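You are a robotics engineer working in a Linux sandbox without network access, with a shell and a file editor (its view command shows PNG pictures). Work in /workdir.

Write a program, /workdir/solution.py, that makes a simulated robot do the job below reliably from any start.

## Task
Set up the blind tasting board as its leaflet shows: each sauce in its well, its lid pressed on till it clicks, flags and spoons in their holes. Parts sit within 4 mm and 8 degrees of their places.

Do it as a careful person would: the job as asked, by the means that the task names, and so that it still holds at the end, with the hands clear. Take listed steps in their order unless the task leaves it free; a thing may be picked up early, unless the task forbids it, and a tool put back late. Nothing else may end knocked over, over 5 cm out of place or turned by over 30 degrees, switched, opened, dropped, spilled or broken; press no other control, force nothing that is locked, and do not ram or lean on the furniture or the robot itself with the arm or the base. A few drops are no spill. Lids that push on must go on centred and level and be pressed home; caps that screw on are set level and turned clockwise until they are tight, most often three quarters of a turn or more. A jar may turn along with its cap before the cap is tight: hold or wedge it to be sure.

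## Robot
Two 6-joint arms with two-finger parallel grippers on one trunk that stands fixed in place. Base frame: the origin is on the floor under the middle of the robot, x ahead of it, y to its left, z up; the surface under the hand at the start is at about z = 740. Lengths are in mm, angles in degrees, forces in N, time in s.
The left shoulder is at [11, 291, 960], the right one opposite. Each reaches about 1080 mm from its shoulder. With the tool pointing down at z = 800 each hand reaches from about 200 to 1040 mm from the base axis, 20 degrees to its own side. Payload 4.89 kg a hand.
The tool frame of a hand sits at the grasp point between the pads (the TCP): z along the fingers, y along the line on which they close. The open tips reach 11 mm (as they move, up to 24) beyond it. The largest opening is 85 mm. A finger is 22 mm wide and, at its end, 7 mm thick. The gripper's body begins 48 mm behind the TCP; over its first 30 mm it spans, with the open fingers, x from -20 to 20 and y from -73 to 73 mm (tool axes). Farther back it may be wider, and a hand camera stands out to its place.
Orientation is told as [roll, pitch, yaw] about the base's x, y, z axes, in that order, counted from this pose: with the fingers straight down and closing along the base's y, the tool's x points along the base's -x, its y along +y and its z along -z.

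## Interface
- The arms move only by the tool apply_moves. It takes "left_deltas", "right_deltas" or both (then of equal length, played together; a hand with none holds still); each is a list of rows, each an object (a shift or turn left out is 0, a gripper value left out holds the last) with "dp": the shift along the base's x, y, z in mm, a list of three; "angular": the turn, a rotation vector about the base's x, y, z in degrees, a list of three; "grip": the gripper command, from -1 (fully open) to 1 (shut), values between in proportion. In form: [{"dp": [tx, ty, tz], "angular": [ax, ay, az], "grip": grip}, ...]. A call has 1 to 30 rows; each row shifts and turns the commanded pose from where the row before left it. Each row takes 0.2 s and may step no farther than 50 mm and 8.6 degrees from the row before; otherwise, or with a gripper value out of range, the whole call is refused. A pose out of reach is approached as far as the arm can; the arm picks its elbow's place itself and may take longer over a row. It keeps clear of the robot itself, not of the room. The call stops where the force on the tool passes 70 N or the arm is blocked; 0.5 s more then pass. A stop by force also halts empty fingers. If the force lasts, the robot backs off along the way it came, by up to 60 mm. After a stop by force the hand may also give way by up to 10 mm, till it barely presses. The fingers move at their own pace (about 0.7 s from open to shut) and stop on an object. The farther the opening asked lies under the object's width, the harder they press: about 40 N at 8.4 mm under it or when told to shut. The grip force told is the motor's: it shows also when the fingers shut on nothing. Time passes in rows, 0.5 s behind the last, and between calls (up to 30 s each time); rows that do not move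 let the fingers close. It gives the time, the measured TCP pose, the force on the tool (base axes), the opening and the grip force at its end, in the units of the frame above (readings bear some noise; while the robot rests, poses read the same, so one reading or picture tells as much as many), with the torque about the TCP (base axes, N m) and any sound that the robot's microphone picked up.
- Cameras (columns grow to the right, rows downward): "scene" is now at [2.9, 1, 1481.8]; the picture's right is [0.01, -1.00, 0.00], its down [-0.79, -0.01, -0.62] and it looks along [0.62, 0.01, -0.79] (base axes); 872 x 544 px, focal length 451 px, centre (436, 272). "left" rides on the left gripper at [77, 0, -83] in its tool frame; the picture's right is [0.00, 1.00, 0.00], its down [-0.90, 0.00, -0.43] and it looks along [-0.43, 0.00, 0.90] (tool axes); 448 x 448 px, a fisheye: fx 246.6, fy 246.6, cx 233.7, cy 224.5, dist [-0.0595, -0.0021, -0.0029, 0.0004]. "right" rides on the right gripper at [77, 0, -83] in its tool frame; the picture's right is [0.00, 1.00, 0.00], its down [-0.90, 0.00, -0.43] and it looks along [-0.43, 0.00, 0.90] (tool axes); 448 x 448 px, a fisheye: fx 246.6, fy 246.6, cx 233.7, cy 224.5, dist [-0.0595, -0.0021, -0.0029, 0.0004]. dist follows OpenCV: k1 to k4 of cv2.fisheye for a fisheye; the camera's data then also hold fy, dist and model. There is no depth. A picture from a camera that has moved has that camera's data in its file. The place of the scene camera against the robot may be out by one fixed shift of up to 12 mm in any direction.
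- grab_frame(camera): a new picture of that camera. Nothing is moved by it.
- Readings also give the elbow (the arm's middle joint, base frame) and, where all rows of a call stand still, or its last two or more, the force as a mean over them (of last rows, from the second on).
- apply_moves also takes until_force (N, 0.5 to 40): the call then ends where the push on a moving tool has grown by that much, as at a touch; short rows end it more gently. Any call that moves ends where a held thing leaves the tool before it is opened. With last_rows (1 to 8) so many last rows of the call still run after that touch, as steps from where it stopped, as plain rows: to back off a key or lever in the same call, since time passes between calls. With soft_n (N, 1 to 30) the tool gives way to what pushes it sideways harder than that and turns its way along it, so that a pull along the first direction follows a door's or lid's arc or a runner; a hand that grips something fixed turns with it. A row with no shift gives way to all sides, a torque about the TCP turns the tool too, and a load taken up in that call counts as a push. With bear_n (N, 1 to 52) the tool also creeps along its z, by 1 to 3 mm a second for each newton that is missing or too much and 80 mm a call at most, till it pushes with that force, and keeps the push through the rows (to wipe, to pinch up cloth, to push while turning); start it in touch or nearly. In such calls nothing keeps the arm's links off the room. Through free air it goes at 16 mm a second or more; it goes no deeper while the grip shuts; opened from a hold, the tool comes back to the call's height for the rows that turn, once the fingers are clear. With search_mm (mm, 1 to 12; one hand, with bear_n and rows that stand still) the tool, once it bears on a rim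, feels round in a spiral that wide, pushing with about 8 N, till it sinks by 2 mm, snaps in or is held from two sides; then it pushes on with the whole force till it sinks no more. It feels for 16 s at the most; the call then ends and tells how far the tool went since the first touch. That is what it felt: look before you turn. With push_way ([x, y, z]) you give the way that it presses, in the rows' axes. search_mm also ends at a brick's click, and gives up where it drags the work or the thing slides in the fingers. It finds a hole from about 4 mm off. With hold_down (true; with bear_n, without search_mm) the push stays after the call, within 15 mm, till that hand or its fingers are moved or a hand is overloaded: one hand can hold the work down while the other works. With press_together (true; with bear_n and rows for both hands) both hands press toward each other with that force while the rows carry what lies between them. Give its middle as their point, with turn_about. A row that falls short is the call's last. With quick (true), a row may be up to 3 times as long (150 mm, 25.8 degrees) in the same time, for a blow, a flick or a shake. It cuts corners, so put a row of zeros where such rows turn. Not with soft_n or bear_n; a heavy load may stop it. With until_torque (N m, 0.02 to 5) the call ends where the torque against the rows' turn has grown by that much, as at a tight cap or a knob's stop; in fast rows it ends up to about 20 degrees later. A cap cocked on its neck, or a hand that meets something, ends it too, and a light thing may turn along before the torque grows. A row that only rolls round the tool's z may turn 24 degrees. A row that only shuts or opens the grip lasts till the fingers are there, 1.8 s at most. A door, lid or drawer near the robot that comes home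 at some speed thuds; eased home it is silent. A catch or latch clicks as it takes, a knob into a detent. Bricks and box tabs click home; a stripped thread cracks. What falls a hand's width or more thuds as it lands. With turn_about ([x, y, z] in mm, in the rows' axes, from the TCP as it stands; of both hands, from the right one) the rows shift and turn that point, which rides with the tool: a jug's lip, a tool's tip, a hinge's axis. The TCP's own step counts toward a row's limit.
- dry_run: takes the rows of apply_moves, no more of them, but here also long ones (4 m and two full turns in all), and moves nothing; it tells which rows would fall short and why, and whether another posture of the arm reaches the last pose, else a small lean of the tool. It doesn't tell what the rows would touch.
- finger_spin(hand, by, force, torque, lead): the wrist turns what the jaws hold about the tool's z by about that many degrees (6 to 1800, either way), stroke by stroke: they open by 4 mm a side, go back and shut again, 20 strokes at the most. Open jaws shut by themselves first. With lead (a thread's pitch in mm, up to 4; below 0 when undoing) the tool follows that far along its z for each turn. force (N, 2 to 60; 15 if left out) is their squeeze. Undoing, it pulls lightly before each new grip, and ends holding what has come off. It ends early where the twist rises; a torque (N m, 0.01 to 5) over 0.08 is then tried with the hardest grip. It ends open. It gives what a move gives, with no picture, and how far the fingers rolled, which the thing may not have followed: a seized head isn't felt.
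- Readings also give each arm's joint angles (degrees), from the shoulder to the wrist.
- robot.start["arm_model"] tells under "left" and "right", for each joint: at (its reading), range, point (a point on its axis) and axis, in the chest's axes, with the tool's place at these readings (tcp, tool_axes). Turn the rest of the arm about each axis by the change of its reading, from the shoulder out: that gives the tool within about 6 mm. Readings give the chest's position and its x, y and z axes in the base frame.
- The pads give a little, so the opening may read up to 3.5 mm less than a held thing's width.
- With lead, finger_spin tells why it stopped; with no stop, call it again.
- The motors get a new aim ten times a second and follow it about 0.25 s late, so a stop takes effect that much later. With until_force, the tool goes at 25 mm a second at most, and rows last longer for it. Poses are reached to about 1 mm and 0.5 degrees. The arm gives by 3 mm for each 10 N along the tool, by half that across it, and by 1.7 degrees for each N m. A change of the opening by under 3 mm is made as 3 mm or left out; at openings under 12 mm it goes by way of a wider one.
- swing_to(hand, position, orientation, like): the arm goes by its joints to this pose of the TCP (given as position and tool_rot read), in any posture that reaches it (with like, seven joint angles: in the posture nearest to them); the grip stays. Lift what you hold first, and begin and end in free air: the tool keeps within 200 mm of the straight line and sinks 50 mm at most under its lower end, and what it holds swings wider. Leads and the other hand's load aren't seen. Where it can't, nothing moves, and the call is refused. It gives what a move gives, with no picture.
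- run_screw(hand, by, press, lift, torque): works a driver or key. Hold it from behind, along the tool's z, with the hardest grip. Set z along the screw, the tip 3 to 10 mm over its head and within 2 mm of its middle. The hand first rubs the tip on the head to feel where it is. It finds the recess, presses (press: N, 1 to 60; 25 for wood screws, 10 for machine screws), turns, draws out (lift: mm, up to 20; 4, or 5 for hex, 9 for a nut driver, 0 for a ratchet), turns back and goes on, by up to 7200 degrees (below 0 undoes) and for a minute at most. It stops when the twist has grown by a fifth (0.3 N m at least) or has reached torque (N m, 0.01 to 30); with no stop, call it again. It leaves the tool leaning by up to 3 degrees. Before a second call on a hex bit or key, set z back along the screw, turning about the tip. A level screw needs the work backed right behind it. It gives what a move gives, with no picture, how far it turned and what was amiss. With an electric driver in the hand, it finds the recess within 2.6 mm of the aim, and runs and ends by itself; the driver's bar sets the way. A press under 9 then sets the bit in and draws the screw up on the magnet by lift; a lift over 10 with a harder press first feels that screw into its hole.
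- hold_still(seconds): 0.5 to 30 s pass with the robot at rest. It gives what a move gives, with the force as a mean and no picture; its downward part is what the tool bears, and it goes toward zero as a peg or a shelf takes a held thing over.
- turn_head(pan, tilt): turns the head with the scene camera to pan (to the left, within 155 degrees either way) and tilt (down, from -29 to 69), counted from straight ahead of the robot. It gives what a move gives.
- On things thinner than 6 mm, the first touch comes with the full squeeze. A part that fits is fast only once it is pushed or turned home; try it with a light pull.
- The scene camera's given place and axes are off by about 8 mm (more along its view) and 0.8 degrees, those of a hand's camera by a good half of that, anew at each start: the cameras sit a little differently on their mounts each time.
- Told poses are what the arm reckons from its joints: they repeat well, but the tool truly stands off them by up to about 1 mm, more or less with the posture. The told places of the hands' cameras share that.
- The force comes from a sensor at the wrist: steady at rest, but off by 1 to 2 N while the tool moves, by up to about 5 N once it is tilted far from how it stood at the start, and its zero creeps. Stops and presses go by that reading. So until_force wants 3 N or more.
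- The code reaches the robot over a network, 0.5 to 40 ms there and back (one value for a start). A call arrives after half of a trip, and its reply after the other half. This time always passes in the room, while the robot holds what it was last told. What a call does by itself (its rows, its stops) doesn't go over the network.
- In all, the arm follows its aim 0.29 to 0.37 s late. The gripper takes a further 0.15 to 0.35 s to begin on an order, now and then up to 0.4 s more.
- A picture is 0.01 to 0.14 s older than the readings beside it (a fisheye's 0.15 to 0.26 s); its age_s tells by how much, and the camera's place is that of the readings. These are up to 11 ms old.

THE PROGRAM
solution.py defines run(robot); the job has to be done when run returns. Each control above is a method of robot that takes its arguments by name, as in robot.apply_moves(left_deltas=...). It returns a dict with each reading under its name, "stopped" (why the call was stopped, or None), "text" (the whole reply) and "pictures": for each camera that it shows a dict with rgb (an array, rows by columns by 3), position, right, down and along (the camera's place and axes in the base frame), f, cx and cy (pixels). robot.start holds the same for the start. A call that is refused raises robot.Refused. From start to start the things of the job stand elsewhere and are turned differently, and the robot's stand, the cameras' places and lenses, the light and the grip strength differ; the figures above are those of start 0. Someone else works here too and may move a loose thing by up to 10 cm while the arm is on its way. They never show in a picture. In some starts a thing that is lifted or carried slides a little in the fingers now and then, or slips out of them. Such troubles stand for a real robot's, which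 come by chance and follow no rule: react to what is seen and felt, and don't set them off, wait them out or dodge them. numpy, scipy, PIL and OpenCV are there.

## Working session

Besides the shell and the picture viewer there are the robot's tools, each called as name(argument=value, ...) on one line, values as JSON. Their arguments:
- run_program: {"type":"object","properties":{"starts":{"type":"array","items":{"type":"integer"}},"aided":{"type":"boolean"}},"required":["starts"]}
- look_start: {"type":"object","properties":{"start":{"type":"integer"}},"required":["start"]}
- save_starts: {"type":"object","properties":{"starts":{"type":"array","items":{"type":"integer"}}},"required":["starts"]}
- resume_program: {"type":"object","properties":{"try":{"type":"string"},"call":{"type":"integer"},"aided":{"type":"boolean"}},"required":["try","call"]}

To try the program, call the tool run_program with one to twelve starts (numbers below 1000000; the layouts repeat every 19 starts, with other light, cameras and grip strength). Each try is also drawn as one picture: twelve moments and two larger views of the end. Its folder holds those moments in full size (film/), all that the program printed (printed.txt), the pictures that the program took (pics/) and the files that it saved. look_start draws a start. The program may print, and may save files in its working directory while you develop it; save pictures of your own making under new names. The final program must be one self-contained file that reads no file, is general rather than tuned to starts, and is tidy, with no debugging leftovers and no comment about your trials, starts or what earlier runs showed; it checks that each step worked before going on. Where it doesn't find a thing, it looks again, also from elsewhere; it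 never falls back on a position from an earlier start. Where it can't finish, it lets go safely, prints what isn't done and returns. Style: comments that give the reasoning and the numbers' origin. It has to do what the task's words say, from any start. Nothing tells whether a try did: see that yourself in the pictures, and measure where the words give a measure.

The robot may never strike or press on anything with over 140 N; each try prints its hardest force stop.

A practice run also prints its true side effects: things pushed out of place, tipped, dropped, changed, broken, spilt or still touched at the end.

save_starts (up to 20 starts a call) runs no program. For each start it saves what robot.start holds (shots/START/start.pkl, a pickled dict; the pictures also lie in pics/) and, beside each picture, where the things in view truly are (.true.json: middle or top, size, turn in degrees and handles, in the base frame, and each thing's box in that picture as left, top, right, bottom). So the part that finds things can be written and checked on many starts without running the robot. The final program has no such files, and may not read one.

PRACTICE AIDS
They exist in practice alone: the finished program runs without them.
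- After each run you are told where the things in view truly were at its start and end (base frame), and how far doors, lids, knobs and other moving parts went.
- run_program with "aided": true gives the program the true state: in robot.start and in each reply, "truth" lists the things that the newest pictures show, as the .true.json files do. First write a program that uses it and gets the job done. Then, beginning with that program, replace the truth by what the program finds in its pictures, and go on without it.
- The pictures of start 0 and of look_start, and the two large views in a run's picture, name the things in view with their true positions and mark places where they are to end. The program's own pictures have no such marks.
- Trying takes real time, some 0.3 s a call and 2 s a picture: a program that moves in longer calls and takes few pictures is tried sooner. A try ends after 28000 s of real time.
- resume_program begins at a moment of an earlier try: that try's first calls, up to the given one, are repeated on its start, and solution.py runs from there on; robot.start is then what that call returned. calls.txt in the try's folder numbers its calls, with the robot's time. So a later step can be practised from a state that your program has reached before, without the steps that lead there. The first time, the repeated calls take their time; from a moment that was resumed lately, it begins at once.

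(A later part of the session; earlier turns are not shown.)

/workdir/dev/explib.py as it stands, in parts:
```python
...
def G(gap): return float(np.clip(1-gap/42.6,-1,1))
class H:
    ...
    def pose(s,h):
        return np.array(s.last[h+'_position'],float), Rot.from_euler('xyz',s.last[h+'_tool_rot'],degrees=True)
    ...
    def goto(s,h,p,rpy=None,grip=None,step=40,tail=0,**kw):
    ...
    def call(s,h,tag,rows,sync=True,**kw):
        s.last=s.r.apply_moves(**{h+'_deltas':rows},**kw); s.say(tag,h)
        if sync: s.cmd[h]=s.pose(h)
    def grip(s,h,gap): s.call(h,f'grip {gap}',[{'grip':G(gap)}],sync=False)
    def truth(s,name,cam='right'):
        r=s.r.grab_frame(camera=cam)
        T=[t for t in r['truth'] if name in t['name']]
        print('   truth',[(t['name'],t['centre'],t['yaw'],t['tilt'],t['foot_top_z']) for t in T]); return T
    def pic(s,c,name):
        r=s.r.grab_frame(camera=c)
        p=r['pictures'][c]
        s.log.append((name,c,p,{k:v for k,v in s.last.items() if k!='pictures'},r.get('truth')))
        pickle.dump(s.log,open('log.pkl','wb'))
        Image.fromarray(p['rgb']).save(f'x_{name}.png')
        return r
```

run_program(starts=[0], aided=true)

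```text
start 0: the program ran to its end; ended at 79 s after 84 calls; force stops 0; side effects: none; picture: runs/006_start0/film.png
truly, at the start (base frame, mm): barbecue sauce sample middle [428.0, -156.0, 760.0], turned -122.0 degrees; pink flag middle [696.0, 5.0, 786.0], turned -94.0 degrees; mustard sample middle [775.0, -54.0, 760.0], turned -137.0 degrees; blue flag middle [703.0, 136.0, 786.0], turned -94.0 degrees; ketchup sample middle [423.0, -246.0, 760.0], turned -168.0 degrees; white flag middle [688.0, -87.0, 786.0], turned -94.0 degrees; relish sample middle [764.0, -266.0, 760.0], turned 95.0 degrees; purple flag middle [704.0, 89.0, 786.0], turned -94.0 degrees; burger sauce sample middle [493.0, -257.0, 760.0], turned 111.0 degrees; black flag middle [691.0, -43.0, 786.0], turned -94.0 degrees; mayonnaise sample middle [616.0, -267.0, 760.0], turned 169.0 degrees; teal flag middle [697.0, 45.0, 786.0], turned -94.0 degrees; tasting spoon middle [685.0, -129.0, 798.0], turned -94.0 degrees; tasting spoon middle [682.0, -173.0, 798.0], turned -94.0 degrees; sample lid middle [715.0, 254.0, 746.0], turned -80.0 degrees; sample lid middle [409.0, -65.0, 746.0], turned -96.0 degrees
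truly, at the end (base frame, mm): barbecue sauce sample middle [428.0, -156.0, 760.0], turned -122.0 degrees; pink flag middle [696.0, 5.0, 786.0], turned -94.0 degrees; mustard sample middle [775.0, -54.0, 760.0], turned -137.0 degrees; blue flag middle [703.0, 136.0, 786.0], turned -94.0 degrees; ketchup sample middle [423.0, -246.0, 760.0], turned -168.0 degrees; white flag middle [688.0, -87.0, 786.0], turned -94.0 degrees; relish sample middle [764.0, -266.0, 760.0], turned 95.0 degrees; purple flag middle [704.0, 89.0, 786.0], turned -94.0 degrees; burger sauce sample middle [493.0, -257.0, 760.0], turned 111.0 degrees; black flag middle [691.0, -43.0, 786.0], turned -94.0 degrees; mayonnaise sample middle [521.0, -54.0, 774.0], turned 168.0 degrees; teal flag middle [697.0, 45.0, 786.0], turned -94.0 degrees; tasting spoon middle [685.0, -129.0, 798.0], turned -94.0 degrees; tasting spoon middle [682.0, -173.0, 798.0], turned -94.0 degrees; sample lid middle [715.0, 254.0, 746.0], turned -80.0 degrees; sample lid middle [521.0, -54.0, 793.0], turned -97.0 degrees
1, -0.1, -0.3] F [-3.5, -1.5, 15.0] T [-0.08, 0.07, 0.01] 45.3 30.6  65.5 {'right_mean force': [-2.37, -0.67, 12.89], 'heard': 'snap'}
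goto right [520.2 -54.3 805.4] err [0.2 0.8 5.5] -> [520.4, -53.5, 810.9] [0.1, -0.3, -0.3] F [0.1, -0.8, 13.1] T [-0.04, -0.05, 0.01] 45.3 32.1  66.7 {'right_mean force': [-0.67, -1.08, 14.54]}
goto right [520.2 -54.3 804.4] err [0.3 0.7 6.5] -> [520.5, -53.6, 810.9] [0.2, -0.3, -0.3] F [-0.5, 0.9, 16.5] T [-0.05, 0.0, 0.01] 45.3 31.6  67.9 {'right_mean force': [-0.68, 0.67, 16.59]}
goto right [520.2 -54.3 803.4] err [0.4 0.9 7.5] -> [520.6, -53.4, 810.9] [0.1, -0.4, -0.3] F [-1.1, -1.1, 18.8] T [-0.11, -0.03, 0.01] 45.3 32.3  69.1 {'right_mean force': [-1.2, -1.33, 19.16]}
goto right [520.2 -54.3 802.4] err [0.5 0.8 8.4] -> [520.7, -53.5, 810.8] [0.3, -0.4, -0.3] F [-1.5, 0.4, 21.4] T [-0.06, 0.0, 0.01] 45.3 32.4  70.3 {'right_mean force': [-1.54, 0.14, 21.17]}
goto right [520.2 -54.3 801.4] err [0.5 0.8 8.9] -> [520.7, -53.5, 810.3] [0.3, -0.4, -0.2] F [-1.7, 0.6, 22.2] T [-0.07, -0.01, 0.04] 45.3 32.0  71.5 {'right_mean force': [-1.61, 0.26, 22.09]}
goto right [520.2 -54.3 800.4] err [0.8 0.9 8.9] -> [521.0, -53.4, 809.3] [0.0, -0.3, -0.2] F [-1.4, 0.7, 21.1] T [-0.01, 0.0, 0.02] 45.3 38.8  73.6 {'right_mean force': [-1.58, 0.43, 21.63]}
goto right [520.2 -54.3 799.4] err [0.9 0.9 9.8] -> [521.1, -53.4, 809.2] [0.0, -0.3, -0.2] F [-1.9, 0.4, 23.9] T [-0.06, 0.06, 0.02] 45.3 39.7  74.8 {'right_mean force': [-2.14, 0.22, 23.87]}
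goto right [520.2 -54.3 798.4] err [ 1.   0.9 10.7] -> [521.2, -53.4, 809.1] [0.0, -0.3, -0.1] F [-2.9, -0.3, 26.3] T [-0.01, 0.02, 0.03] 45.3 39.2  76.0 {'right_mean force': [-2.72, -0.11, 26.09]}
   truth [('sample lid', [715.0, 254.0, 746.0], -80.0, 0, [740.0, 752.0]), ('sample lid', [521.0, -54.0, 793.0], -97.0, 0, [787.0, 800.0])]
goto right [521.2 -53.4 809.1] err [0.1 0.1 0.4] -> [521.3, -53.3, 809.5] [-0.2, 0.0, -0.2] F [0.7, 0.7, 0.9] T [-0.02, -0.05, 0.01] 45.3 38.8  76.9 
grip 60 -> [521.2, -53.3, 809.4] [-0.2, 0.0, -0.2] F [-0.2, 0.3, -0.4] T [-0.03, -0.03, 0.0] 60.0 0.2  78.3 {'right_mean force': [0.06, 0.41, 0.24]}
goto right [520.  -53.9 870. ] err [-0.2  0.2 -0.1] -> [519.8, -53.7, 869.9] [-0.2, 0.0, -0.2] F [0.4, 0.3, -0.4] T [-0.06, 0.05, -0.01] 60.0 0.0  79.3 
   truth [('sample lid', [715.0, 254.0, 746.0], -80.0, 0, [740.0, 752.0]), ('sample lid', [521.0, -54.0, 793.0], -97.0, 0, [787.0, 800.0])]
   truth [('mayonnaise sample', [521.0, -54.0, 774.0], 168.0, 0, [754.0, 795.0])]
```

```bash
cd /workdir; cut -c1-400 runs/006_start0/printed.txt
```

```text
goto left [ 450  420 1050] err [-0.3  0.1 -0.8] -> [449.7, 420.1, 1049.2] [-0.1, 0.0, 0.0] F [0.2, 0.1, -0.3] T [0.0, -0.01, 0.02] 85.2 0.0  2.6 
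goto right [520 -54 900] err [ 0.2  0.6 -0.5] -> [520.2, -53.4, 899.5] [-0.1, 0.0, 0.0] F [-0.1, -0.3, 0.1] T [0.05, -0.01, 0.01] 60.3 0.0  5.3 
goto right [520 -54 890] err [0.1 0.2 0.3] -> [520.1, -53.8, 890.3] [0.0, 0.0, 0.0] F [-0.2, -0.3, 0.5] T [0.05, -0.03, 0.0] 60.3 0.0  6.9 
goto right [520 -54 880] err [ 0.1 -0.1 -0.4] -> [520.1, -54.1, 879.6] [0.0, 0.0, 0.0] F [-0.4, -0.3, 0.0] T [0.05, -0.06, 0.0] 60.0 0.0  8.6 
goto right [520 -54 879] err [ 0.4  0.3 -0.4] -> [520.4, -53.7, 878.6] [0.0, 0.0, 0.0] F [0.0, -0.1, 0.2] T [0.02, 0.0, 0.01] 60.0 0.0  9.3 
goto right [520 -54 878] err [ 0.2  0.2 -0.2] -> [520.2, -53.8, 877.8] [0.0, 0.0, 0.0] F [0.3, 0.1, 0.1] T [-0.02, 0.04, 0.0] 60.0 0.2  10.2 
goto right [520 -54 877] err [ 0.2  0.2 -0.2] -> [520.2, -53.8, 876.8] [0.0, 0.0, 0.0] F [-0.2, 0.5, 0.1] T [-0.07, -0.04, 0.0] 60.0 0.0  10.9 
goto right [520.3 -54.  877. ] err [ 0.   0.2 -0.2] -> [520.3, -53.8, 876.8] [0.0, 0.0, 0.0] F [0.2, 0.4, 0.4] T [-0.04, 0.02, 0.0] 60.0 0.0  11.8 
goto right [520.6 -54.  877. ] err [ 0.6  0.2 -0.4] -> [521.2, -53.8, 876.6] [0.0, 0.0, 0.0] F [-0.5, 0.1, 0.4] T [-0.01, -0.08, 0.01] 60.3 0.2  12.6 
goto right [520.9 -54.  877. ] err [ 0.3  0.2 -0.4] -> [521.2, -53.8, 876.6] [0.0, 0.0, 0.0] F [-0.1, 0.1, 0.5] T [-0.01, -0.01, 0.0] 60.3 0.2  13.4 
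goto right [521.2 -54.  877. ] err [ 0.   0.2 -0.4] -> [521.2, -53.8, 876.6] [0.0, 0.0, 0.0] F [-0.3, 0.3, 0.4] T [-0.04, -0.06, -0.01] 60.3 0.1  14.2 
goto right [521.2 -53.7 877. ] err [ 0.  -0.1 -0.4] -> [521.2, -53.8, 876.6] [0.0, 0.0, 0.0] F [-0.4, 0.2, 0.4] T [-0.03, -0.06, 0.0] 60.3 0.0  15.0 
goto right [521.2 -53.4 877. ] err [ 0.  -0.4 -0.4] -> [521.2, -53.8, 876.6] [0.0, 0.0, 0.0] F [-0.5, 0.1, 0.4] T [-0.01, -0.08, 0.0] 60.3 0.0  15.8 
goto right [521.2 -53.1 877. ] err [ 1.   0.3 -0.1] -> [522.2, -52.8, 876.9] [0.0, 0.0, 0.0] F [0.0, -0.1, -0.2] T [0.02, -0.01, 0.0] 60.3 0.1  16.6 
goto right [520 -54 877] err [ 0.9  0.  -0.2] -> [520.9, -54.0, 876.8] [0.0, 0.0, 0.0] F [0.0, 0.2, -0.1] T [-0.02, 0.0, 0.0] 60.3 0.0  17.4 
goto right [520.  -54.  876.9] err [1.  0.1 0. ] -> [521.0, -53.9, 876.9] [0.0, 0.0, 0.0] F [-0.1, -0.2, 0.2] T [0.04, -0.03, -0.01] 60.3 0.1  18.2 
goto right [520.  -54.  876.8] err [1.  0.1 0.1] -> [521.0, -53.9, 876.9] [0.0, 0.0, 0.0] F [-0.1, 0.0, -0.1] T [0.01, -0.03, 0.0] 60.3 0.1  19.0 
goto right [520.  -54.  876.8] err [1.  0.1 0.1] -> [521.0, -53.9, 876.9] [0.0, 0.0, 0.0] F [-0.2, 0.2, -0.2] T [-0.02, -0.04, -0.01] 60.3 0.1  19.8 {'right_mean force': [-0.09, 0.02, 0.0]}
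goto right [520 -54 866] err [ 0.7  0.2 -0.1] -> [520.7, -53.8, 865.9] [0.0, 0.0, 0.0] F [0.0, 0.1, -0.1] T [-0.01, 0.0, 0.01] 60.0 0.1  21.6 
goto right [520 -54 856] err [ 0.2  0.  -0.1] -> [520.2, -54.0, 855.9] [0.0, 0.0, 0.0] F [-0.3, 0.5, -0.1] T [-0.07, -0.04, 0.0] 60.3 0.1  23.2 
goto right [520 -54 850] err [ 0.8  0.5 -0.2] -> [520.8, -53.5, 849.8] [0.0, 0.0, 0.0] F [-0.1, -0.2, 0.4] T [0.02, -0.02, 0.02] 60.3 0.1  24.4 
goto right [520 -54 840] err [0.5 0.2 0. ] -> [520.5, -53.8, 840.0] [0.0, 0.0, 0.0] F [-0.2, 0.5, -0.3] T [-0.09, -0.04, 0.01] 60.0 0.0  26.0 
goto right [ 616 -267  850] err [ 0.  -0.6 -0.5] -> [616.0, -267.6, 849.5] [0.2, 0.1, 0.0] F [-0.8, 0.7, -0.5] T [-0.11, -0.11, 0.0] 60.3 0.0  27.8 
   truth [('mayonnaise sample', [616.0, -267.0, 760.0], 169.0, 0, [740.0, 781.0])]
goto right [ 616 -267  820] err [0.5 0.3 0.6] -> [616.5, -266.7, 820.6] [0.0, 0.0, 0.0] F [-0.2, 0.1, 0.3] T [-0.01, -0.03, -0.01] 60.3 0.0  28.6 
   truth [('mayonnaise sample', [616.0, -267.0, 760.0], 169.0, 0, [740.0, 781.0])]
goto right [ 616. -267.  820.] err [ 0.6 -0.2  0.1] -> [616.6, -267.2, 820.1] [0.0, 0.0, 0.0] F [0.1, 0.2, 0.0] T [-0.03, 0.02, -0.01] 60.3 0.0  29.4 {'right_mean force': [-0.1, 0.11, 0.09]}
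   truth [('mayonnaise sample', [616.0, -267.0, 760.0], 169.0, 0, [740.0, 781.0])]
goto right [ 616. -267.  778.] err [ 0.6  0.  -0.3] -> [616.6, -267.0, 777.7] [0.0, 0.0, 0.0] F [-0.6, -0.3, -0.2] T [0.05, -0.08, 0.01] 60.0 0.1  30.7 
grip 37 -> [616.7, -266.9, 777.8] [0.0, 0.0, 0.0] F [-0.5, 0.3, 0.1] T [-0.03, -0.07, 0.01] 41.1 18.9  32.7 {'right_mean force': [-0.36, 0.01, -0.04]}
goto right [ 616. -267.  850.] err [ 0.   0.  -0.2] -> [616.0, -267.0, 849.8] [0.0, 0.1, 0.0] F [0.0, -0.1, -1.2] T [0.0, 0.0, 0.0] 41.1 19.3  33.8 
goto right [520.  -53.9 850. ] err [0.3 0.3 0.5] -> [520.3, -53.6, 850.5] [0.0, 0.0, 0.0] F [0.5, -0.4, -0.8] T [0.06, 0.06, 0.01] 41.1 19.5  35.6 
goto right [520.  -53.9 810. ] err [ 0.2 -0.1  0.1] -> [520.2, -54.0, 810.1] [0.0, 0.0, 0.0] F [0.3, 0.3, -0.6] T [-0.04, 0.05, 0.02] 41.1 19.0  36.5 
   truth [('mayonnaise sample', [520.0, -54.0, 793.0], 169.0, 0, [772.0, 813.0])]
goto right [520.  -53.9 786. ] err [0.5 0.2 6. ] -> [520.5, -53.7, 792.0] [0.0, 0.0, 0.0] F [-0.3, 0.3, 0.6] T [-0.03, -0.06, 0.01] 41.1 19.3 stopped in row 12 (right hand): FORCE 39.5 
   truth [('mayonnaise sample', [520.0, -54.0, 775.0], 169.0, 0, [754.0, 795.0])]
search -> [520.3, -55.2, 791.8] [0.5, -0.3, 0.8] F [-0.4, 1.1, 0.5] T [-0.06, -0.07, -0.01] 41.1 18.5 stopped in row 3 (right hand): it sank and bears again, or is held from two sides; the commanded pose is now the measured one 45.0 {'right_mean force': [0.02, -0.43, 7.2], 'the right tool went since the first touch': [-0.4, -1.7, 0.2]}
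   truth [('mayonnaise sample', [520.0, -55.0, 775.0], 170.0, 1, [754.0, 795.0])]
grip 56 -> [520.2, -55.2, 791.8] [0.5, -0.3, 0.8] F [-0.4, 0.2, 0.0] T [-0.04, -0.06, -0.01] 56.4 0.0  46.2 {'right_mean force': [-0.4, 0.42, 0.01]}
goto right [520.  -53.9 850. ] err [-0.3 -0.5  0.5] -> [519.7, -54.4, 850.5] [0.6, -0.4, 0.8] F [0.1, 0.2, -0.4] T [-0.03, 0.01, -0.01] 56.4 0.1  47.2 
   truth [('mayonnaise sample', [520.0, -55.0, 774.0], 170.0, 0, [754.0, 795.0])]
goto right [409 -65 850] err [-0.5 -0.3  0.5] -> [408.5, -65.3, 850.5] [0.2, -0.3, -0.3] F [0.3, 0.8, -0.4] T [-0.1, 0.04, 0.0] 62.4 0.1  48.5 
goto right [409 -65 790] err [-0.7 -1.  -0.1] -> [408.3, -66.0, 789.9] [0.1, 0.0, -0.3] F [-0.2, -0.1, 0.5] T [0.01, -0.03, 0.01] 62.4 0.1  49.5 
   truth [('sample lid', [715.0, 254.0, 746.0], -80.0, 0, [740.0, 752.0]), ('sample lid', [409.0, -65.0, 746.0], -96.0, 0, [740.0, 752.0])]
goto right [409 -65 764] err [-0.2 -0.1 -0.3] -> [408.8, -65.1, 763.7] [0.1, -0.1, -0.3] F [-0.4, -0.2, 0.7] T [0.04, -0.07, 0.01] 62.4 0.1  50.8 
grip 36 -> [408.8, -65.1, 763.8] [0.1, -0.1, -0.3] F [-0.3, -0.1, 0.8] T [0.03, -0.06, 0.01] 45.3 31.9  52.2 {'right_mean force': [-0.36, -0.01, 0.77]}
goto right [409 -65 850] err [-0.3 -0.4  0.1] -> [408.7, -65.4, 850.1] [0.1, -0.1, -0.3] F [0.0, 0.1, -1.0] T [-0.02, -0.03, 0.0] 45.3 32.1  53.5 
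goto right [520.  -53.9 850. ] err [ 0.3 -0.5  0.4] -> [520.3, -54.4, 850.4] [0.1, -0.1, -0.3] F [-0.3, 0.0, -0.6] T [-0.02, -0.06, 0.0] 45.3 31.3  54.7 
goto right [520.  -53.9 824. ] err [-0.5 -0.5  0.1] -> [519.5, -54.4, 824.1] [0.1, -0.1, -0.3] F [0.0, -0.1, 0.3] T [0.03, 0.0, 0.0] 45.3 31.7  55.5 
   truth [('sample lid', [715.0, 254.0, 746.0], -80.0, 0, [740.0, 752.0]), ('sample lid', [520.0, -54.0, 806.0], -96.0, 0, [800.0, 813.0])]
goto right [520.  -53.9 800. ] err [ 0.2 -0.4 12.4] -> [520.2, -54.3, 812.4] [0.1, -0.1, -0.3] F [-0.4, 0.8, 0.5] T [-0.09, -0.07, 0.02] 45.3 31.4 stopped in row 10 (right hand): FORCE 58.2 
   truth [('sample lid', [715.0, 254.0, 746.0], -80.0, 0, [740.0, 752.0]), ('sample lid', [520.0, -54.0, 795.0], -96.0, 0, [788.0, 801.0])]
goto right [520.2 -54.3 811.4] err [0.  0.1 0.9] -> [520.2, -54.2, 812.3] [0.1, -0.1, -0.3] F [-0.3, 0.6, 2.9] T [-0.08, -0.03, 0.01] 45.3 31.6  59.5 {'right_mean force': [-0.4, 0.57, 2.6]}
goto right [520.2 -54.3 810.4] err [0.2 0.2 1.8] -> [520.4, -54.1, 812.2] [0.1, -0.1, -0.3] F [-0.3, 0.7, 4.9] T [-0.11, -0.01, 0.02] 45.3 32.0  60.7 {'right_mean force': [-0.65, 0.41, 5.0]}
goto right [520.2 -54.3 809.4] err [-0.1  0.4  2.8] -> [520.1, -53.9, 812.2] [0.1, -0.2, -0.3] F [-0.1, 0.4, 6.9] T [-0.1, -0.07, 0.01] 45.3 31.9  61.9 {'right_mean force': [0.39, 0.33, 7.08]}
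goto right [520.2 -54.3 808.4] err [0.5 0.9 3.8] -> [520.7, -53.4, 812.2] [0.2, -0.2, -0.3] F [-0.9, 0.2, 9.6] T [-0.09, -0.02, 0.01] 45.3 31.9  63.1 {'right_mean force': [-1.14, 0.09, 9.65]}
goto right [520.2 -54.3 807.4] err [0.3 0.5 4.7] -> [520.5, -53.8, 812.1] [0.2, -0.3, -0.3] F [-0.2, 1.0, 11.5] T [-0.08, -0.03, 0.01] 45.3 31.9  64.3 {'right_mean force': [-0.12, 1.18, 11.43]}
goto right [520.2 -54.3 806.4] err [0.3 0.7 4.5] -> [520.5, -53.6, 810.9] [0.1, -0.1, -0.3] F [-3.5, -1.5, 15.0] T [-0.08, 0.07, 0.01] 45.3 30.6  65.5 {'right_mean force': [-2.37, -0.67, 12.89], 'heard': 'snap'}
goto right [520.2 -54.3 805.4] err [0.2 0.8 5.5] -> [520.4, -53.5, 810.9] [0.1, -0.3, -0.3] F [0.1, -0.8, 13.1] T [-0.04, -0.05, 0.01] 45.3 32.1  66.7 {'right_mean force': [-0.67, -1.08, 14.54]}
goto right [520.2 -54.3 804.4] err [0.3 0.7 6.5] -> [520.5, -53.6, 810.9] [0.2, -0.3, -0.3] F [-0.5, 0.9, 16.5] T [-0.05, 0.0, 0.01] 45.3 31.6  67.9 {'right_mean force': [-0.68, 0.67, 16.59]}
goto right [520.2 -54.3 803.4] err [0.4 0.9 7.5] -> [520.6, -53.4, 810.9] [0.1, -0.4, -0.3] F [-1.1, -1.1, 18.8] T [-0.11, -0.03, 0.01] 45.3 32.3  69.1 {'right_mean force': [-1.2, -1.33, 19.16]}
goto right [520.2 -54.3 802.4] err [0.5 0.8 8.4] -> [520.7, -53.5, 810.8] [0.3, -0.4, -0.3] F [-1.5, 0.4, 21.4] T [-0.06, 0.0, 0.01] 45.3 32.4  70.3 {'right_mean force': [-1.54, 0.14, 21.17]}
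goto right [520.2 -54.3 801.4] err [0.5 0.8 8.9] -> [520.7, -53.5, 810.3] [0.3, -0.4, -0.2] F [-1.7, 0.6, 22.2] T [-0.07, -0.01, 0.04] 45.3 32.0  71.5 {'right_mean force': [-1.61, 0.26, 22.09]}
goto right [520.2 -54.3 800.4] err [0.8 0.9 8.9] -> [521.0, -53.4, 809.3] [0.0, -0.3, -0.2] F [-1.4, 0.7, 21.1] T [-0.01, 0.0, 0.02] 45.3 38.8  73.6 {'right_mean force': [-1.58, 0.43, 21.63]}
goto right [520.2 -54.3 799.4] err [0.9 0.9 9.8] -> [521.1, -53.4, 809.2] [0.0, -0.3, -0.2] F [-1.9, 0.4, 23.9] T [-0.06, 0.06, 0.02] 45.3 39.7  74.8 {'right_mean force': [-2.14, 0.22, 23.87]}
goto right [520.2 -54.3 798.4] err [ 1.   0.9 10.7] -> [521.2, -53.4, 809.1] [0.0, -0.3, -0.1] F [-2.9, -0.3, 26.3] T [-0.01, 0.02, 0.03] 45.3 39.2  76.0 {'right_mean force': [-2.72, -0.11, 26.09]}
   truth [('sample lid', [715.0, 254.0, 746.0], -80.0, 0, [740.0, 752.0]), ('sample lid', [521.0, -54.0, 793.0], -97.0, 0, [787.0, 800.0])]
goto right [521.2 -53.4 809.1] err [0.1 0.1 0.4] -> [521.3, -53.3, 809.5] [-0.2, 0.0, -0.2] F [0.7, 0.7, 0.9] T [-0.02, -0.05, 0.01] 45.3 38.8  76.9 
grip 60 -> [521.2, -53.3, 809.4] [-0.2, 0.0, -0.2] F [-0.2, 0.3, -0.4] T [-0.03, -0.03, 0.0] 60.0 0.2  78.3 {'right_mean force': [0.06, 0.41, 0.24]}
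goto right [520.  -53.9 870. ] err [-0.2  0.2 -0.1] -> [519.8, -53.7, 869.9] [-0.2, 0.0, -0.2] F [0.4, 0.3, -0.4] T [-0.06, 0.05, -0.01] 60.0 0.0  79.3 
   truth [('sample lid', [715.0, 254.0, 746.0], -80.0, 0, [740.0, 752.0]), ('sample lid', [521.0, -54.0, 793.0], -97.0, 0, [787.0, 800.0])]
   truth [('mayonnaise sample', [521.0, -54.0, 774.0], 168.0, 0, [754.0, 795.0])]
```

```bash
cd /workdir/dev; cat > zoom.py <<'E'
import sys,cv2,numpy as np
def z(f,cx,cy,r,size=440,gain=0.7):
    im=cv2.imread(f); im=cv2.getRectSubPix(im,(2*r,2*r),(cx,cy)); im=cv2.resize(im,(size,size),interpolation=cv2.INTER_CUBIC)
    im=(255*(im/255.)**gain).astype(np.uint8)
    cv2.putText(im,f.split('/')[-1],(5,18),0,0.6,(0,255,255),1); return im
def tile(ims,cols,out):
    while len(ims)%cols: ims.append(np.zeros_like(ims[0]))
    cv2.imwrite('/workdir/dev/'+out+'.png',np.vstack([np.hstack(ims[i:i+cols]) for i in range(0,len(ims),cols)]))
E
python3 -c "
from zoom import *
a='../runs/006_start0/x_';b='../runs/005_start0/x_';c='../runs/003_start0/x_'
tile([z(a+'jar_pre.png',235,240,55),z(a+'jar_hi.png',235,280,70),z(a+'jar_over.png',235,280,70),z(a+'jar_done.png',235,230,55),
z(a+'lid_pre.png',235,250,60),z(a+'lid_over.png',235,265,70),z(a+'lid_pressed.png',235,270,70),z(c+'jar1.png',250,45,55),
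z(b+'flag_held1.png',235,262,45),z(b+'flag_over.png',235,262,50),z(b+'flag_pre.png',235,120,70),z(c+'lid1.png',60,275,60)],4,'m1')"
```

```text
(no output)
```

View /workdir/dev/m1.png

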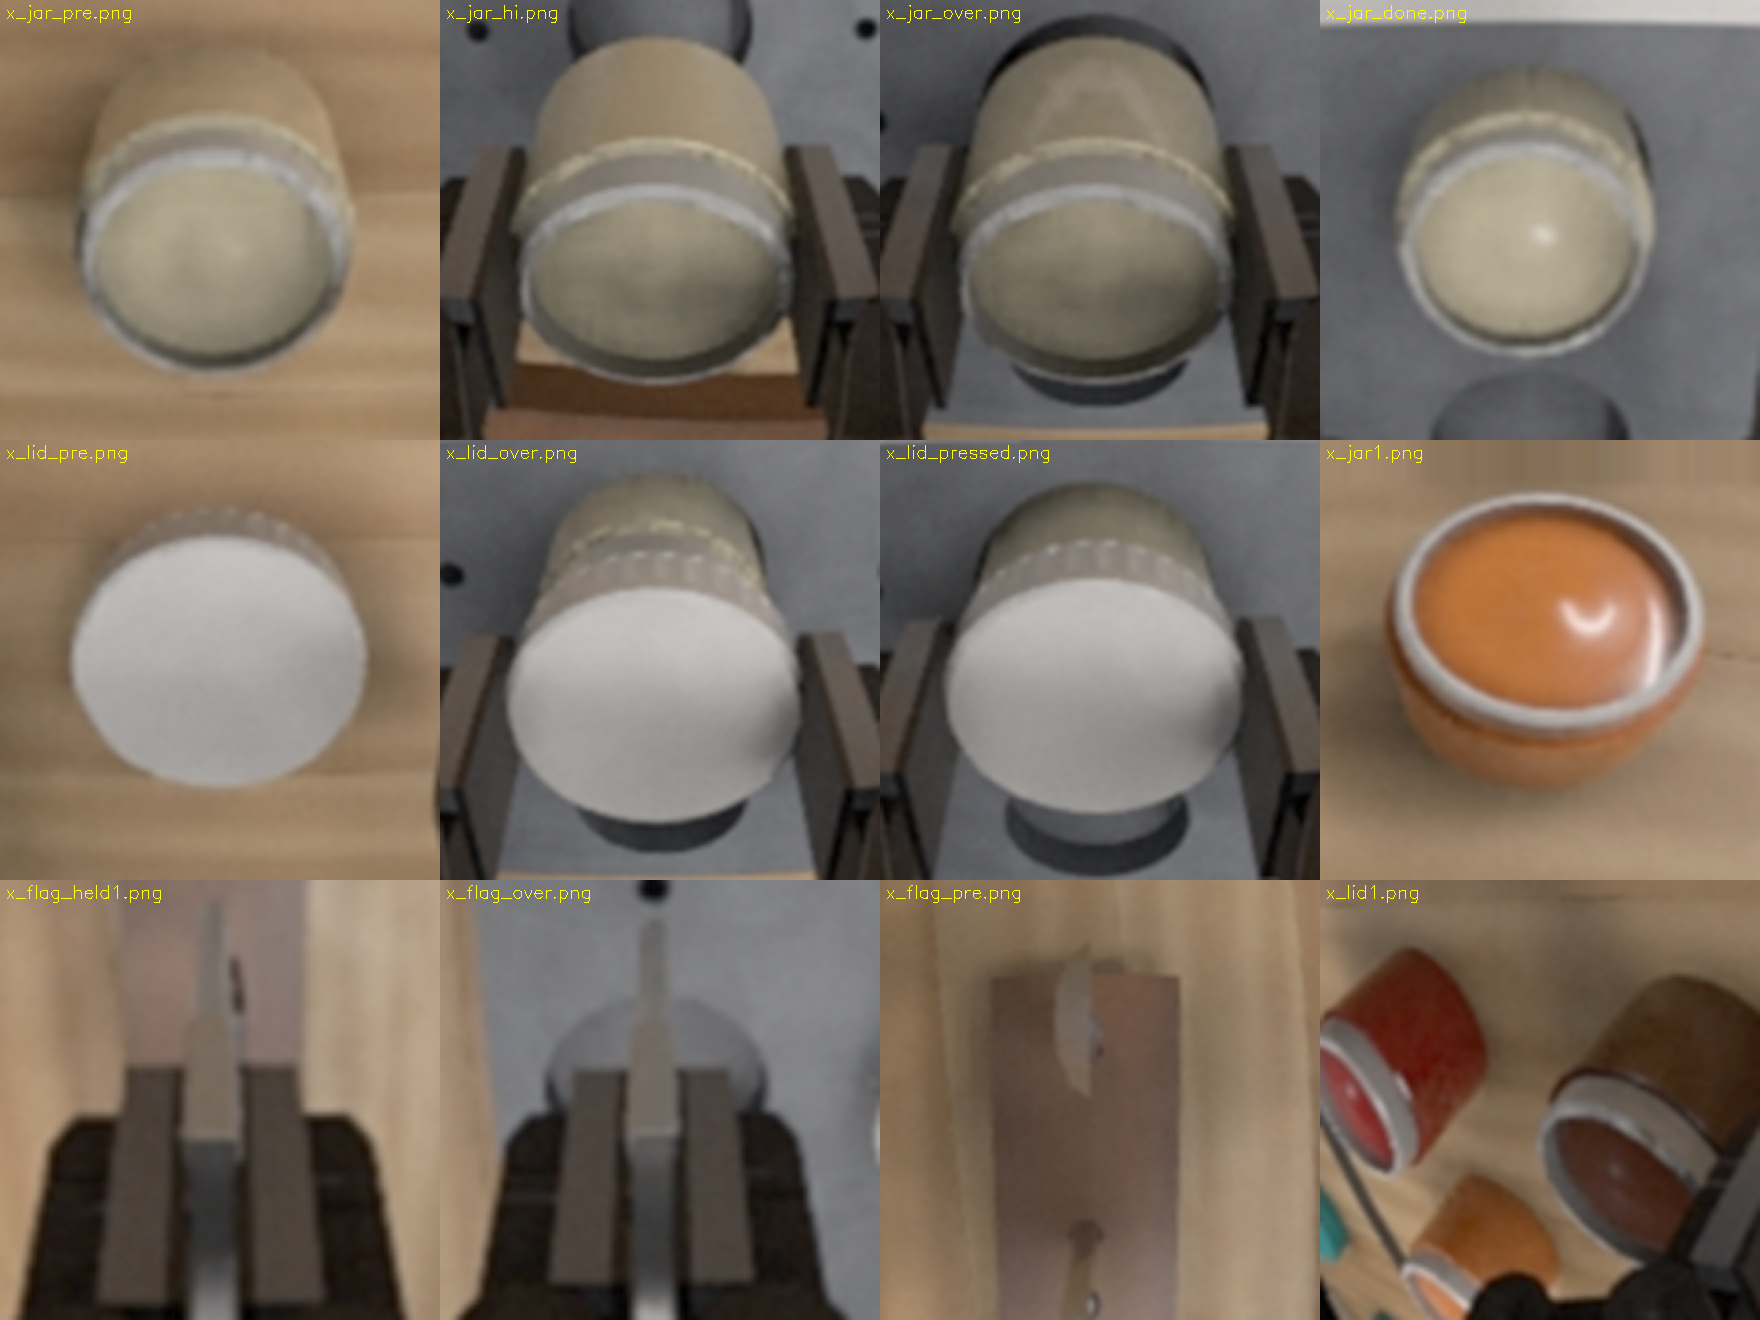

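```bash
cd /workdir; cat dev/explib.py > solution.py; cat >> solution.py <<'E'
def run(robot):
    h=H(robot); a='right'
    h.goto('left',[520,260,1050],[0,0,0])
    h.goto('left',[520,100,1000],[-80,0,0])
    def show(name):
        h.goto(a,[560,-100,960],None)
        h.goto(a,[500,0,1000],[0,0,0]); h.pic('left',name+'_a')
        h.goto(a,[500,-20,1000],[0,0,90]); h.pic('left',name+'_b')
        h.goto(a,[560,-100,960],None)
    def probe(name,x,y,zt,offs):
        for dx,dy in offs:
            h.goto(a,[x+dx,y+dy,zt+3],[0,0,90])
            h.goto(a,[x+dx,y+dy,zt-7],step=1.5,until_force=3)
            print('   PROBE',dx,dy,'at',h.pose(a)[0]-[x,y,zt],h.last['right_force'])
            h.goto(a,[x+dx,y+dy,zt+3],step=5)
    h.goto(a,[688,-85,900],[0,0,86],grip=G(20)); h.pic(a,'rack_pre'); h.truth('flag'); h.goto(a,[688.1,-85.1,829],step=15); h.grip(a,0); h.truth('white')
    h.goto(a,[688.1,-85.1,870],step=10); h.goto(a,[688.1,-85.1,930]); h.pic(a,'flag_held1'); h.truth('white')
    h.goto(a,[584,-96.8,930],[0,0,90]); h.goto(a,[584,-96.8,862]); h.pic(a,'flag_over'); h.truth('white')
    probe('white',584,-96.8,851,[(0,0),(0,1),(0,2),(0,3),(0,-1),(0,-2),(0,-3),(1,0),(2,0),(-1,0),(-2,0)]); h.truth('white')
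    h.goto(a,[587,-96.8,854]); h.goto(a,[587,-96.8,845],step=1.5,until_force=3); h.pic(a,'flag_touch')
    h.call(a,'search',[{}]*3,bear_n=8,search_mm=5); h.truth('white'); h.pic(a,'flag_searched')
    h.goto(a,h.pose(a)[0]-[0,0,30],step=2,until_force=4); h.truth('white'); h.pic(a,'flag_in')
    h.grip(a,16); h.goto(a,h.pose(a)[0]+[0,0,70],step=15); h.truth('white'); h.pic(a,'flag_done')
    h.goto(a,[685,-129,900],[0,0,86],grip=G(20)); h.pic(a,'sp_pre'); h.truth('spoon'); h.goto(a,[685,-129,846],step=15); h.pic(a,'sp_pre2'); h.grip(a,0); h.truth('spoon')
    h.goto(a,[685,-129,890],step=10); h.goto(a,[685,-129,950]); h.pic(a,'sp_held1'); h.truth('spoon')
    show('spoon'); h.goto(a,[584,-136.8,950],[0,0,90]); h.goto(a,[584,-136.8,880]); h.pic(a,'sp_over'); h.truth('spoon')
    probe('spoon',584,-136.8,868,[(0,0),(0,1),(0,2),(0,-1),(0,-2),(1,0),(2,0),(-1,0),(-2,0)]); h.truth('spoon')
    h.goto(a,[584,-134,871]); h.goto(a,[584,-134,862],step=1.5,until_force=3); h.pic(a,'sp_touch')
    h.call(a,'search',[{}]*3,bear_n=8,search_mm=5); h.truth('spoon'); h.pic(a,'sp_searched')
    h.goto(a,h.pose(a)[0]-[0,0,30],step=2,until_force=4); h.truth('spoon'); h.pic(a,'sp_in')
    h.grip(a,16); h.goto(a,h.pose(a)[0]+[0,0,70],step=15); h.truth('spoon'); h.pic(a,'sp_done')
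    h.goto(a,[686.5,-107,900],[0,0,86],grip=1); h.goto(a,[686.5,-107,810]);  h.goto(a,[686.5,-107,780],step=1.5,until_force=3); h.goto(a,[686.5,-107,900])
    for i,(p,r) in enumerate([([690,-20,930],0),([690,-20,1000],0),([690,100,900],0),([690,-140,900],0),([690,-100,900],86),([700,150,900],86),([640,-20,900],0)]):
        h.goto(a,p,[0,0,r],grip=-1); h.pic(a,f'rk{i}')
E
```

```text
(no output)
```

run_program(starts=[0], aided=true)

```text
start 0: the program ran to its end; ended at 156 s after 143 calls; force stops 0; side effects: none; picture: runs/007_start0/film.png
truly, at the start (base frame, mm): barbecue sauce sample middle [428.0, -156.0, 760.0], turned -122.0 degrees; pink flag middle [696.0, 5.0, 786.0], turned -94.0 degrees; mustard sample middle [775.0, -54.0, 760.0], turned -137.0 degrees; blue flag middle [703.0, 136.0, 786.0], turned -94.0 degrees; ketchup sample middle [423.0, -246.0, 760.0], turned -168.0 degrees; white flag middle [688.0, -87.0, 786.0], turned -94.0 degrees; relish sample middle [764.0, -266.0, 760.0], turned 95.0 degrees; purple flag middle [704.0, 89.0, 786.0], turned -94.0 degrees; burger sauce sample middle [493.0, -257.0, 760.0], turned 111.0 degrees; black flag middle [691.0, -43.0, 786.0], turned -94.0 degrees; mayonnaise sample middle [616.0, -267.0, 760.0], turned 169.0 degrees; teal flag middle [697.0, 45.0, 786.0], turned -94.0 degrees; tasting spoon middle [685.0, -129.0, 798.0], turned -94.0 degrees; tasting spoon middle [682.0, -173.0, 798.0], turned -94.0 degrees; sample lid middle [715.0, 254.0, 746.0], turned -80.0 degrees; sample lid middle [409.0, -65.0, 746.0], turned -96.0 degrees
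truly, at the end (base frame, mm): barbecue sauce sample middle [428.0, -156.0, 760.0], turned -122.0 degrees; pink flag middle [697.0, 5.0, 786.0], turned -94.0 degrees; mustard sample middle [775.0, -54.0, 760.0], turned -137.0 degrees; blue flag middle [703.0, 136.0, 786.0], turned -94.0 degrees; ketchup sample middle [423.0, -246.0, 760.0], turned -168.0 degrees; white flag middle [584.0, -99.0, 788.0], turned -90.0 degrees; relish sample middle [764.0, -266.0, 760.0], turned 95.0 degrees; purple flag middle [704.0, 89.0, 786.0], turned -94.0 degrees; burger sauce sample middle [493.0, -257.0, 760.0], turned 111.0 degrees; black flag middle [690.0, -43.0, 786.0], turned -94.0 degrees; mayonnaise sample middle [616.0, -267.0, 760.0], turned 169.0 degrees; teal flag middle [697.0, 45.0, 786.0], turned -94.0 degrees; tasting spoon middle [581.0, -137.0, 800.0], turned -90.0 degrees; tasting spoon middle [682.0, -173.0, 798.0], turned -94.0 degrees; sample lid middle [715.0, 254.0, 746.0], turned -80.0 degrees; sample lid middle [409.0, -65.0, 746.0], turned -96.0 degrees
to right [ 581.4 -136.9  820.2] err [ 0.   0.1 30. ] -> [581.4, -136.8, 850.2] [-1.2, 0.9, 89.9] F [-0.5, 0.5, 0.4] T [-0.06, -0.08, -0.01] 4.5 36.5 stopped in row 3 (right hand): FORCE 128.5 
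   truth [('tasting spoon', [582.0, -137.0, 800.0], -90.0, 2, [746.0, 854.0]), ('tasting spoon', [682.0, -173.0, 798.0], -94.0, 0, [744.0, 852.0])]
grip 16 -> [581.4, -136.8, 850.2] [-1.2, 0.9, 89.9] F [-0.6, 0.5, 0.2] T [-0.08, -0.09, 0.0] 15.9 0.0  129.8 {'right_mean force': [-0.68, 0.62, 0.43]}
goto right [ 581.4 -136.8  920.2] err [ 0.2 -0.2  0. ] -> [581.6, -137.0, 920.2] [-1.3, 0.9, 89.9] F [-0.1, -0.3, -0.9] T [0.06, -0.02, -0.03] 15.9 0.0  131.4 
   truth [('tasting spoon', [581.0, -137.0, 800.0], -90.0, 4, [746.0, 854.0]), ('tasting spoon', [682.0, -173.0, 798.0], -94.0, 0, [744.0, 852.0])]
goto right [ 686.5 -107.   900. ] err [ 0.2 -0.3  0.1] -> [686.7, -107.3, 900.1] [-0.2, 0.0, 86.1] F [-0.6, 0.4, -0.6] T [-0.04, -0.09, 0.01] 0.0 31.9  132.8 
goto right [ 686.5 -107.   810. ] err [-0.3 -0.1  0.1] -> [686.2, -107.1, 810.1] [-0.3, 0.0, 86.1] F [-0.7, 0.1, -0.2] T [-0.01, -0.1, 0.0] 0.0 32.2  133.9 
goto right [ 686.5 -107.   780. ] err [-0.3 -0.5  8.2] -> [686.2, -107.5, 788.2] [-0.3, 0.0, 86.1] F [-0.5, 0.3, 1.3] T [-0.02, -0.02, 0.01] 0.0 31.8 stopped in row 17 (right hand): FORCE 137.9 
goto right [ 686.5 -107.   900. ] err [0.2 0.8 0.1] -> [686.7, -106.2, 900.1] [-0.4, -0.1, 86.1] F [0.3, 0.3, -0.6] T [-0.04, 0.04, -0.01] 0.0 31.8  139.1 
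goto right [690 -20 930] err [-0.3  0.7 -0.5] -> [689.7, -19.3, 929.5] [0.3, -0.1, -0.1] F [0.2, 0.0, -0.6] T [0.01, 0.03, 0.0] 84.9 0.1  141.9 
goto right [ 690  -20 1000] err [ 0.   0.3 -0.4] -> [690.0, -19.7, 999.6] [0.3, -0.1, 0.0] F [0.2, 0.2, -0.7] T [-0.01, 0.0, -0.01] 84.9 0.0  143.1 
goto right [690 100 900] err [ 0.   0.6 -1. ] -> [690.0, 100.6, 899.0] [0.0, 0.0, 0.0] F [-0.2, -0.1, -0.2] T [0.05, -0.04, -0.01] 84.9 0.0  144.6 
goto right [ 690 -140  900] err [-0.2  0.8 -0.1] -> [689.8, -139.2, 899.9] [0.3, 0.0, 0.0] F [-0.3, 0.3, -0.1] T [-0.04, -0.02, -0.01] 84.9 0.0  146.5 
goto right [ 690 -100  900] err [0.3 0.2 0. ] -> [690.3, -99.8, 900.0] [0.2, 0.1, 86.0] F [0.0, 0.0, -0.7] T [0.01, -0.02, -0.01] 84.9 0.2  149.4 
goto right [700 150 900] err [ 0.3 -0.9 -0.5] -> [700.3, 149.1, 899.5] [0.1, 0.1, 85.8] F [0.4, 0.1, -0.2] T [-0.01, 0.05, -0.03] 84.9 0.0  152.4 
goto right [640 -20 900] err [-0.1 -0.7 -0.3] -> [639.9, -20.7, 899.7] [0.2, -0.1, 0.1] F [0.3, 0.1, -0.6] T [0.0, 0.06, -0.01] 84.9 0.0  156.1
```

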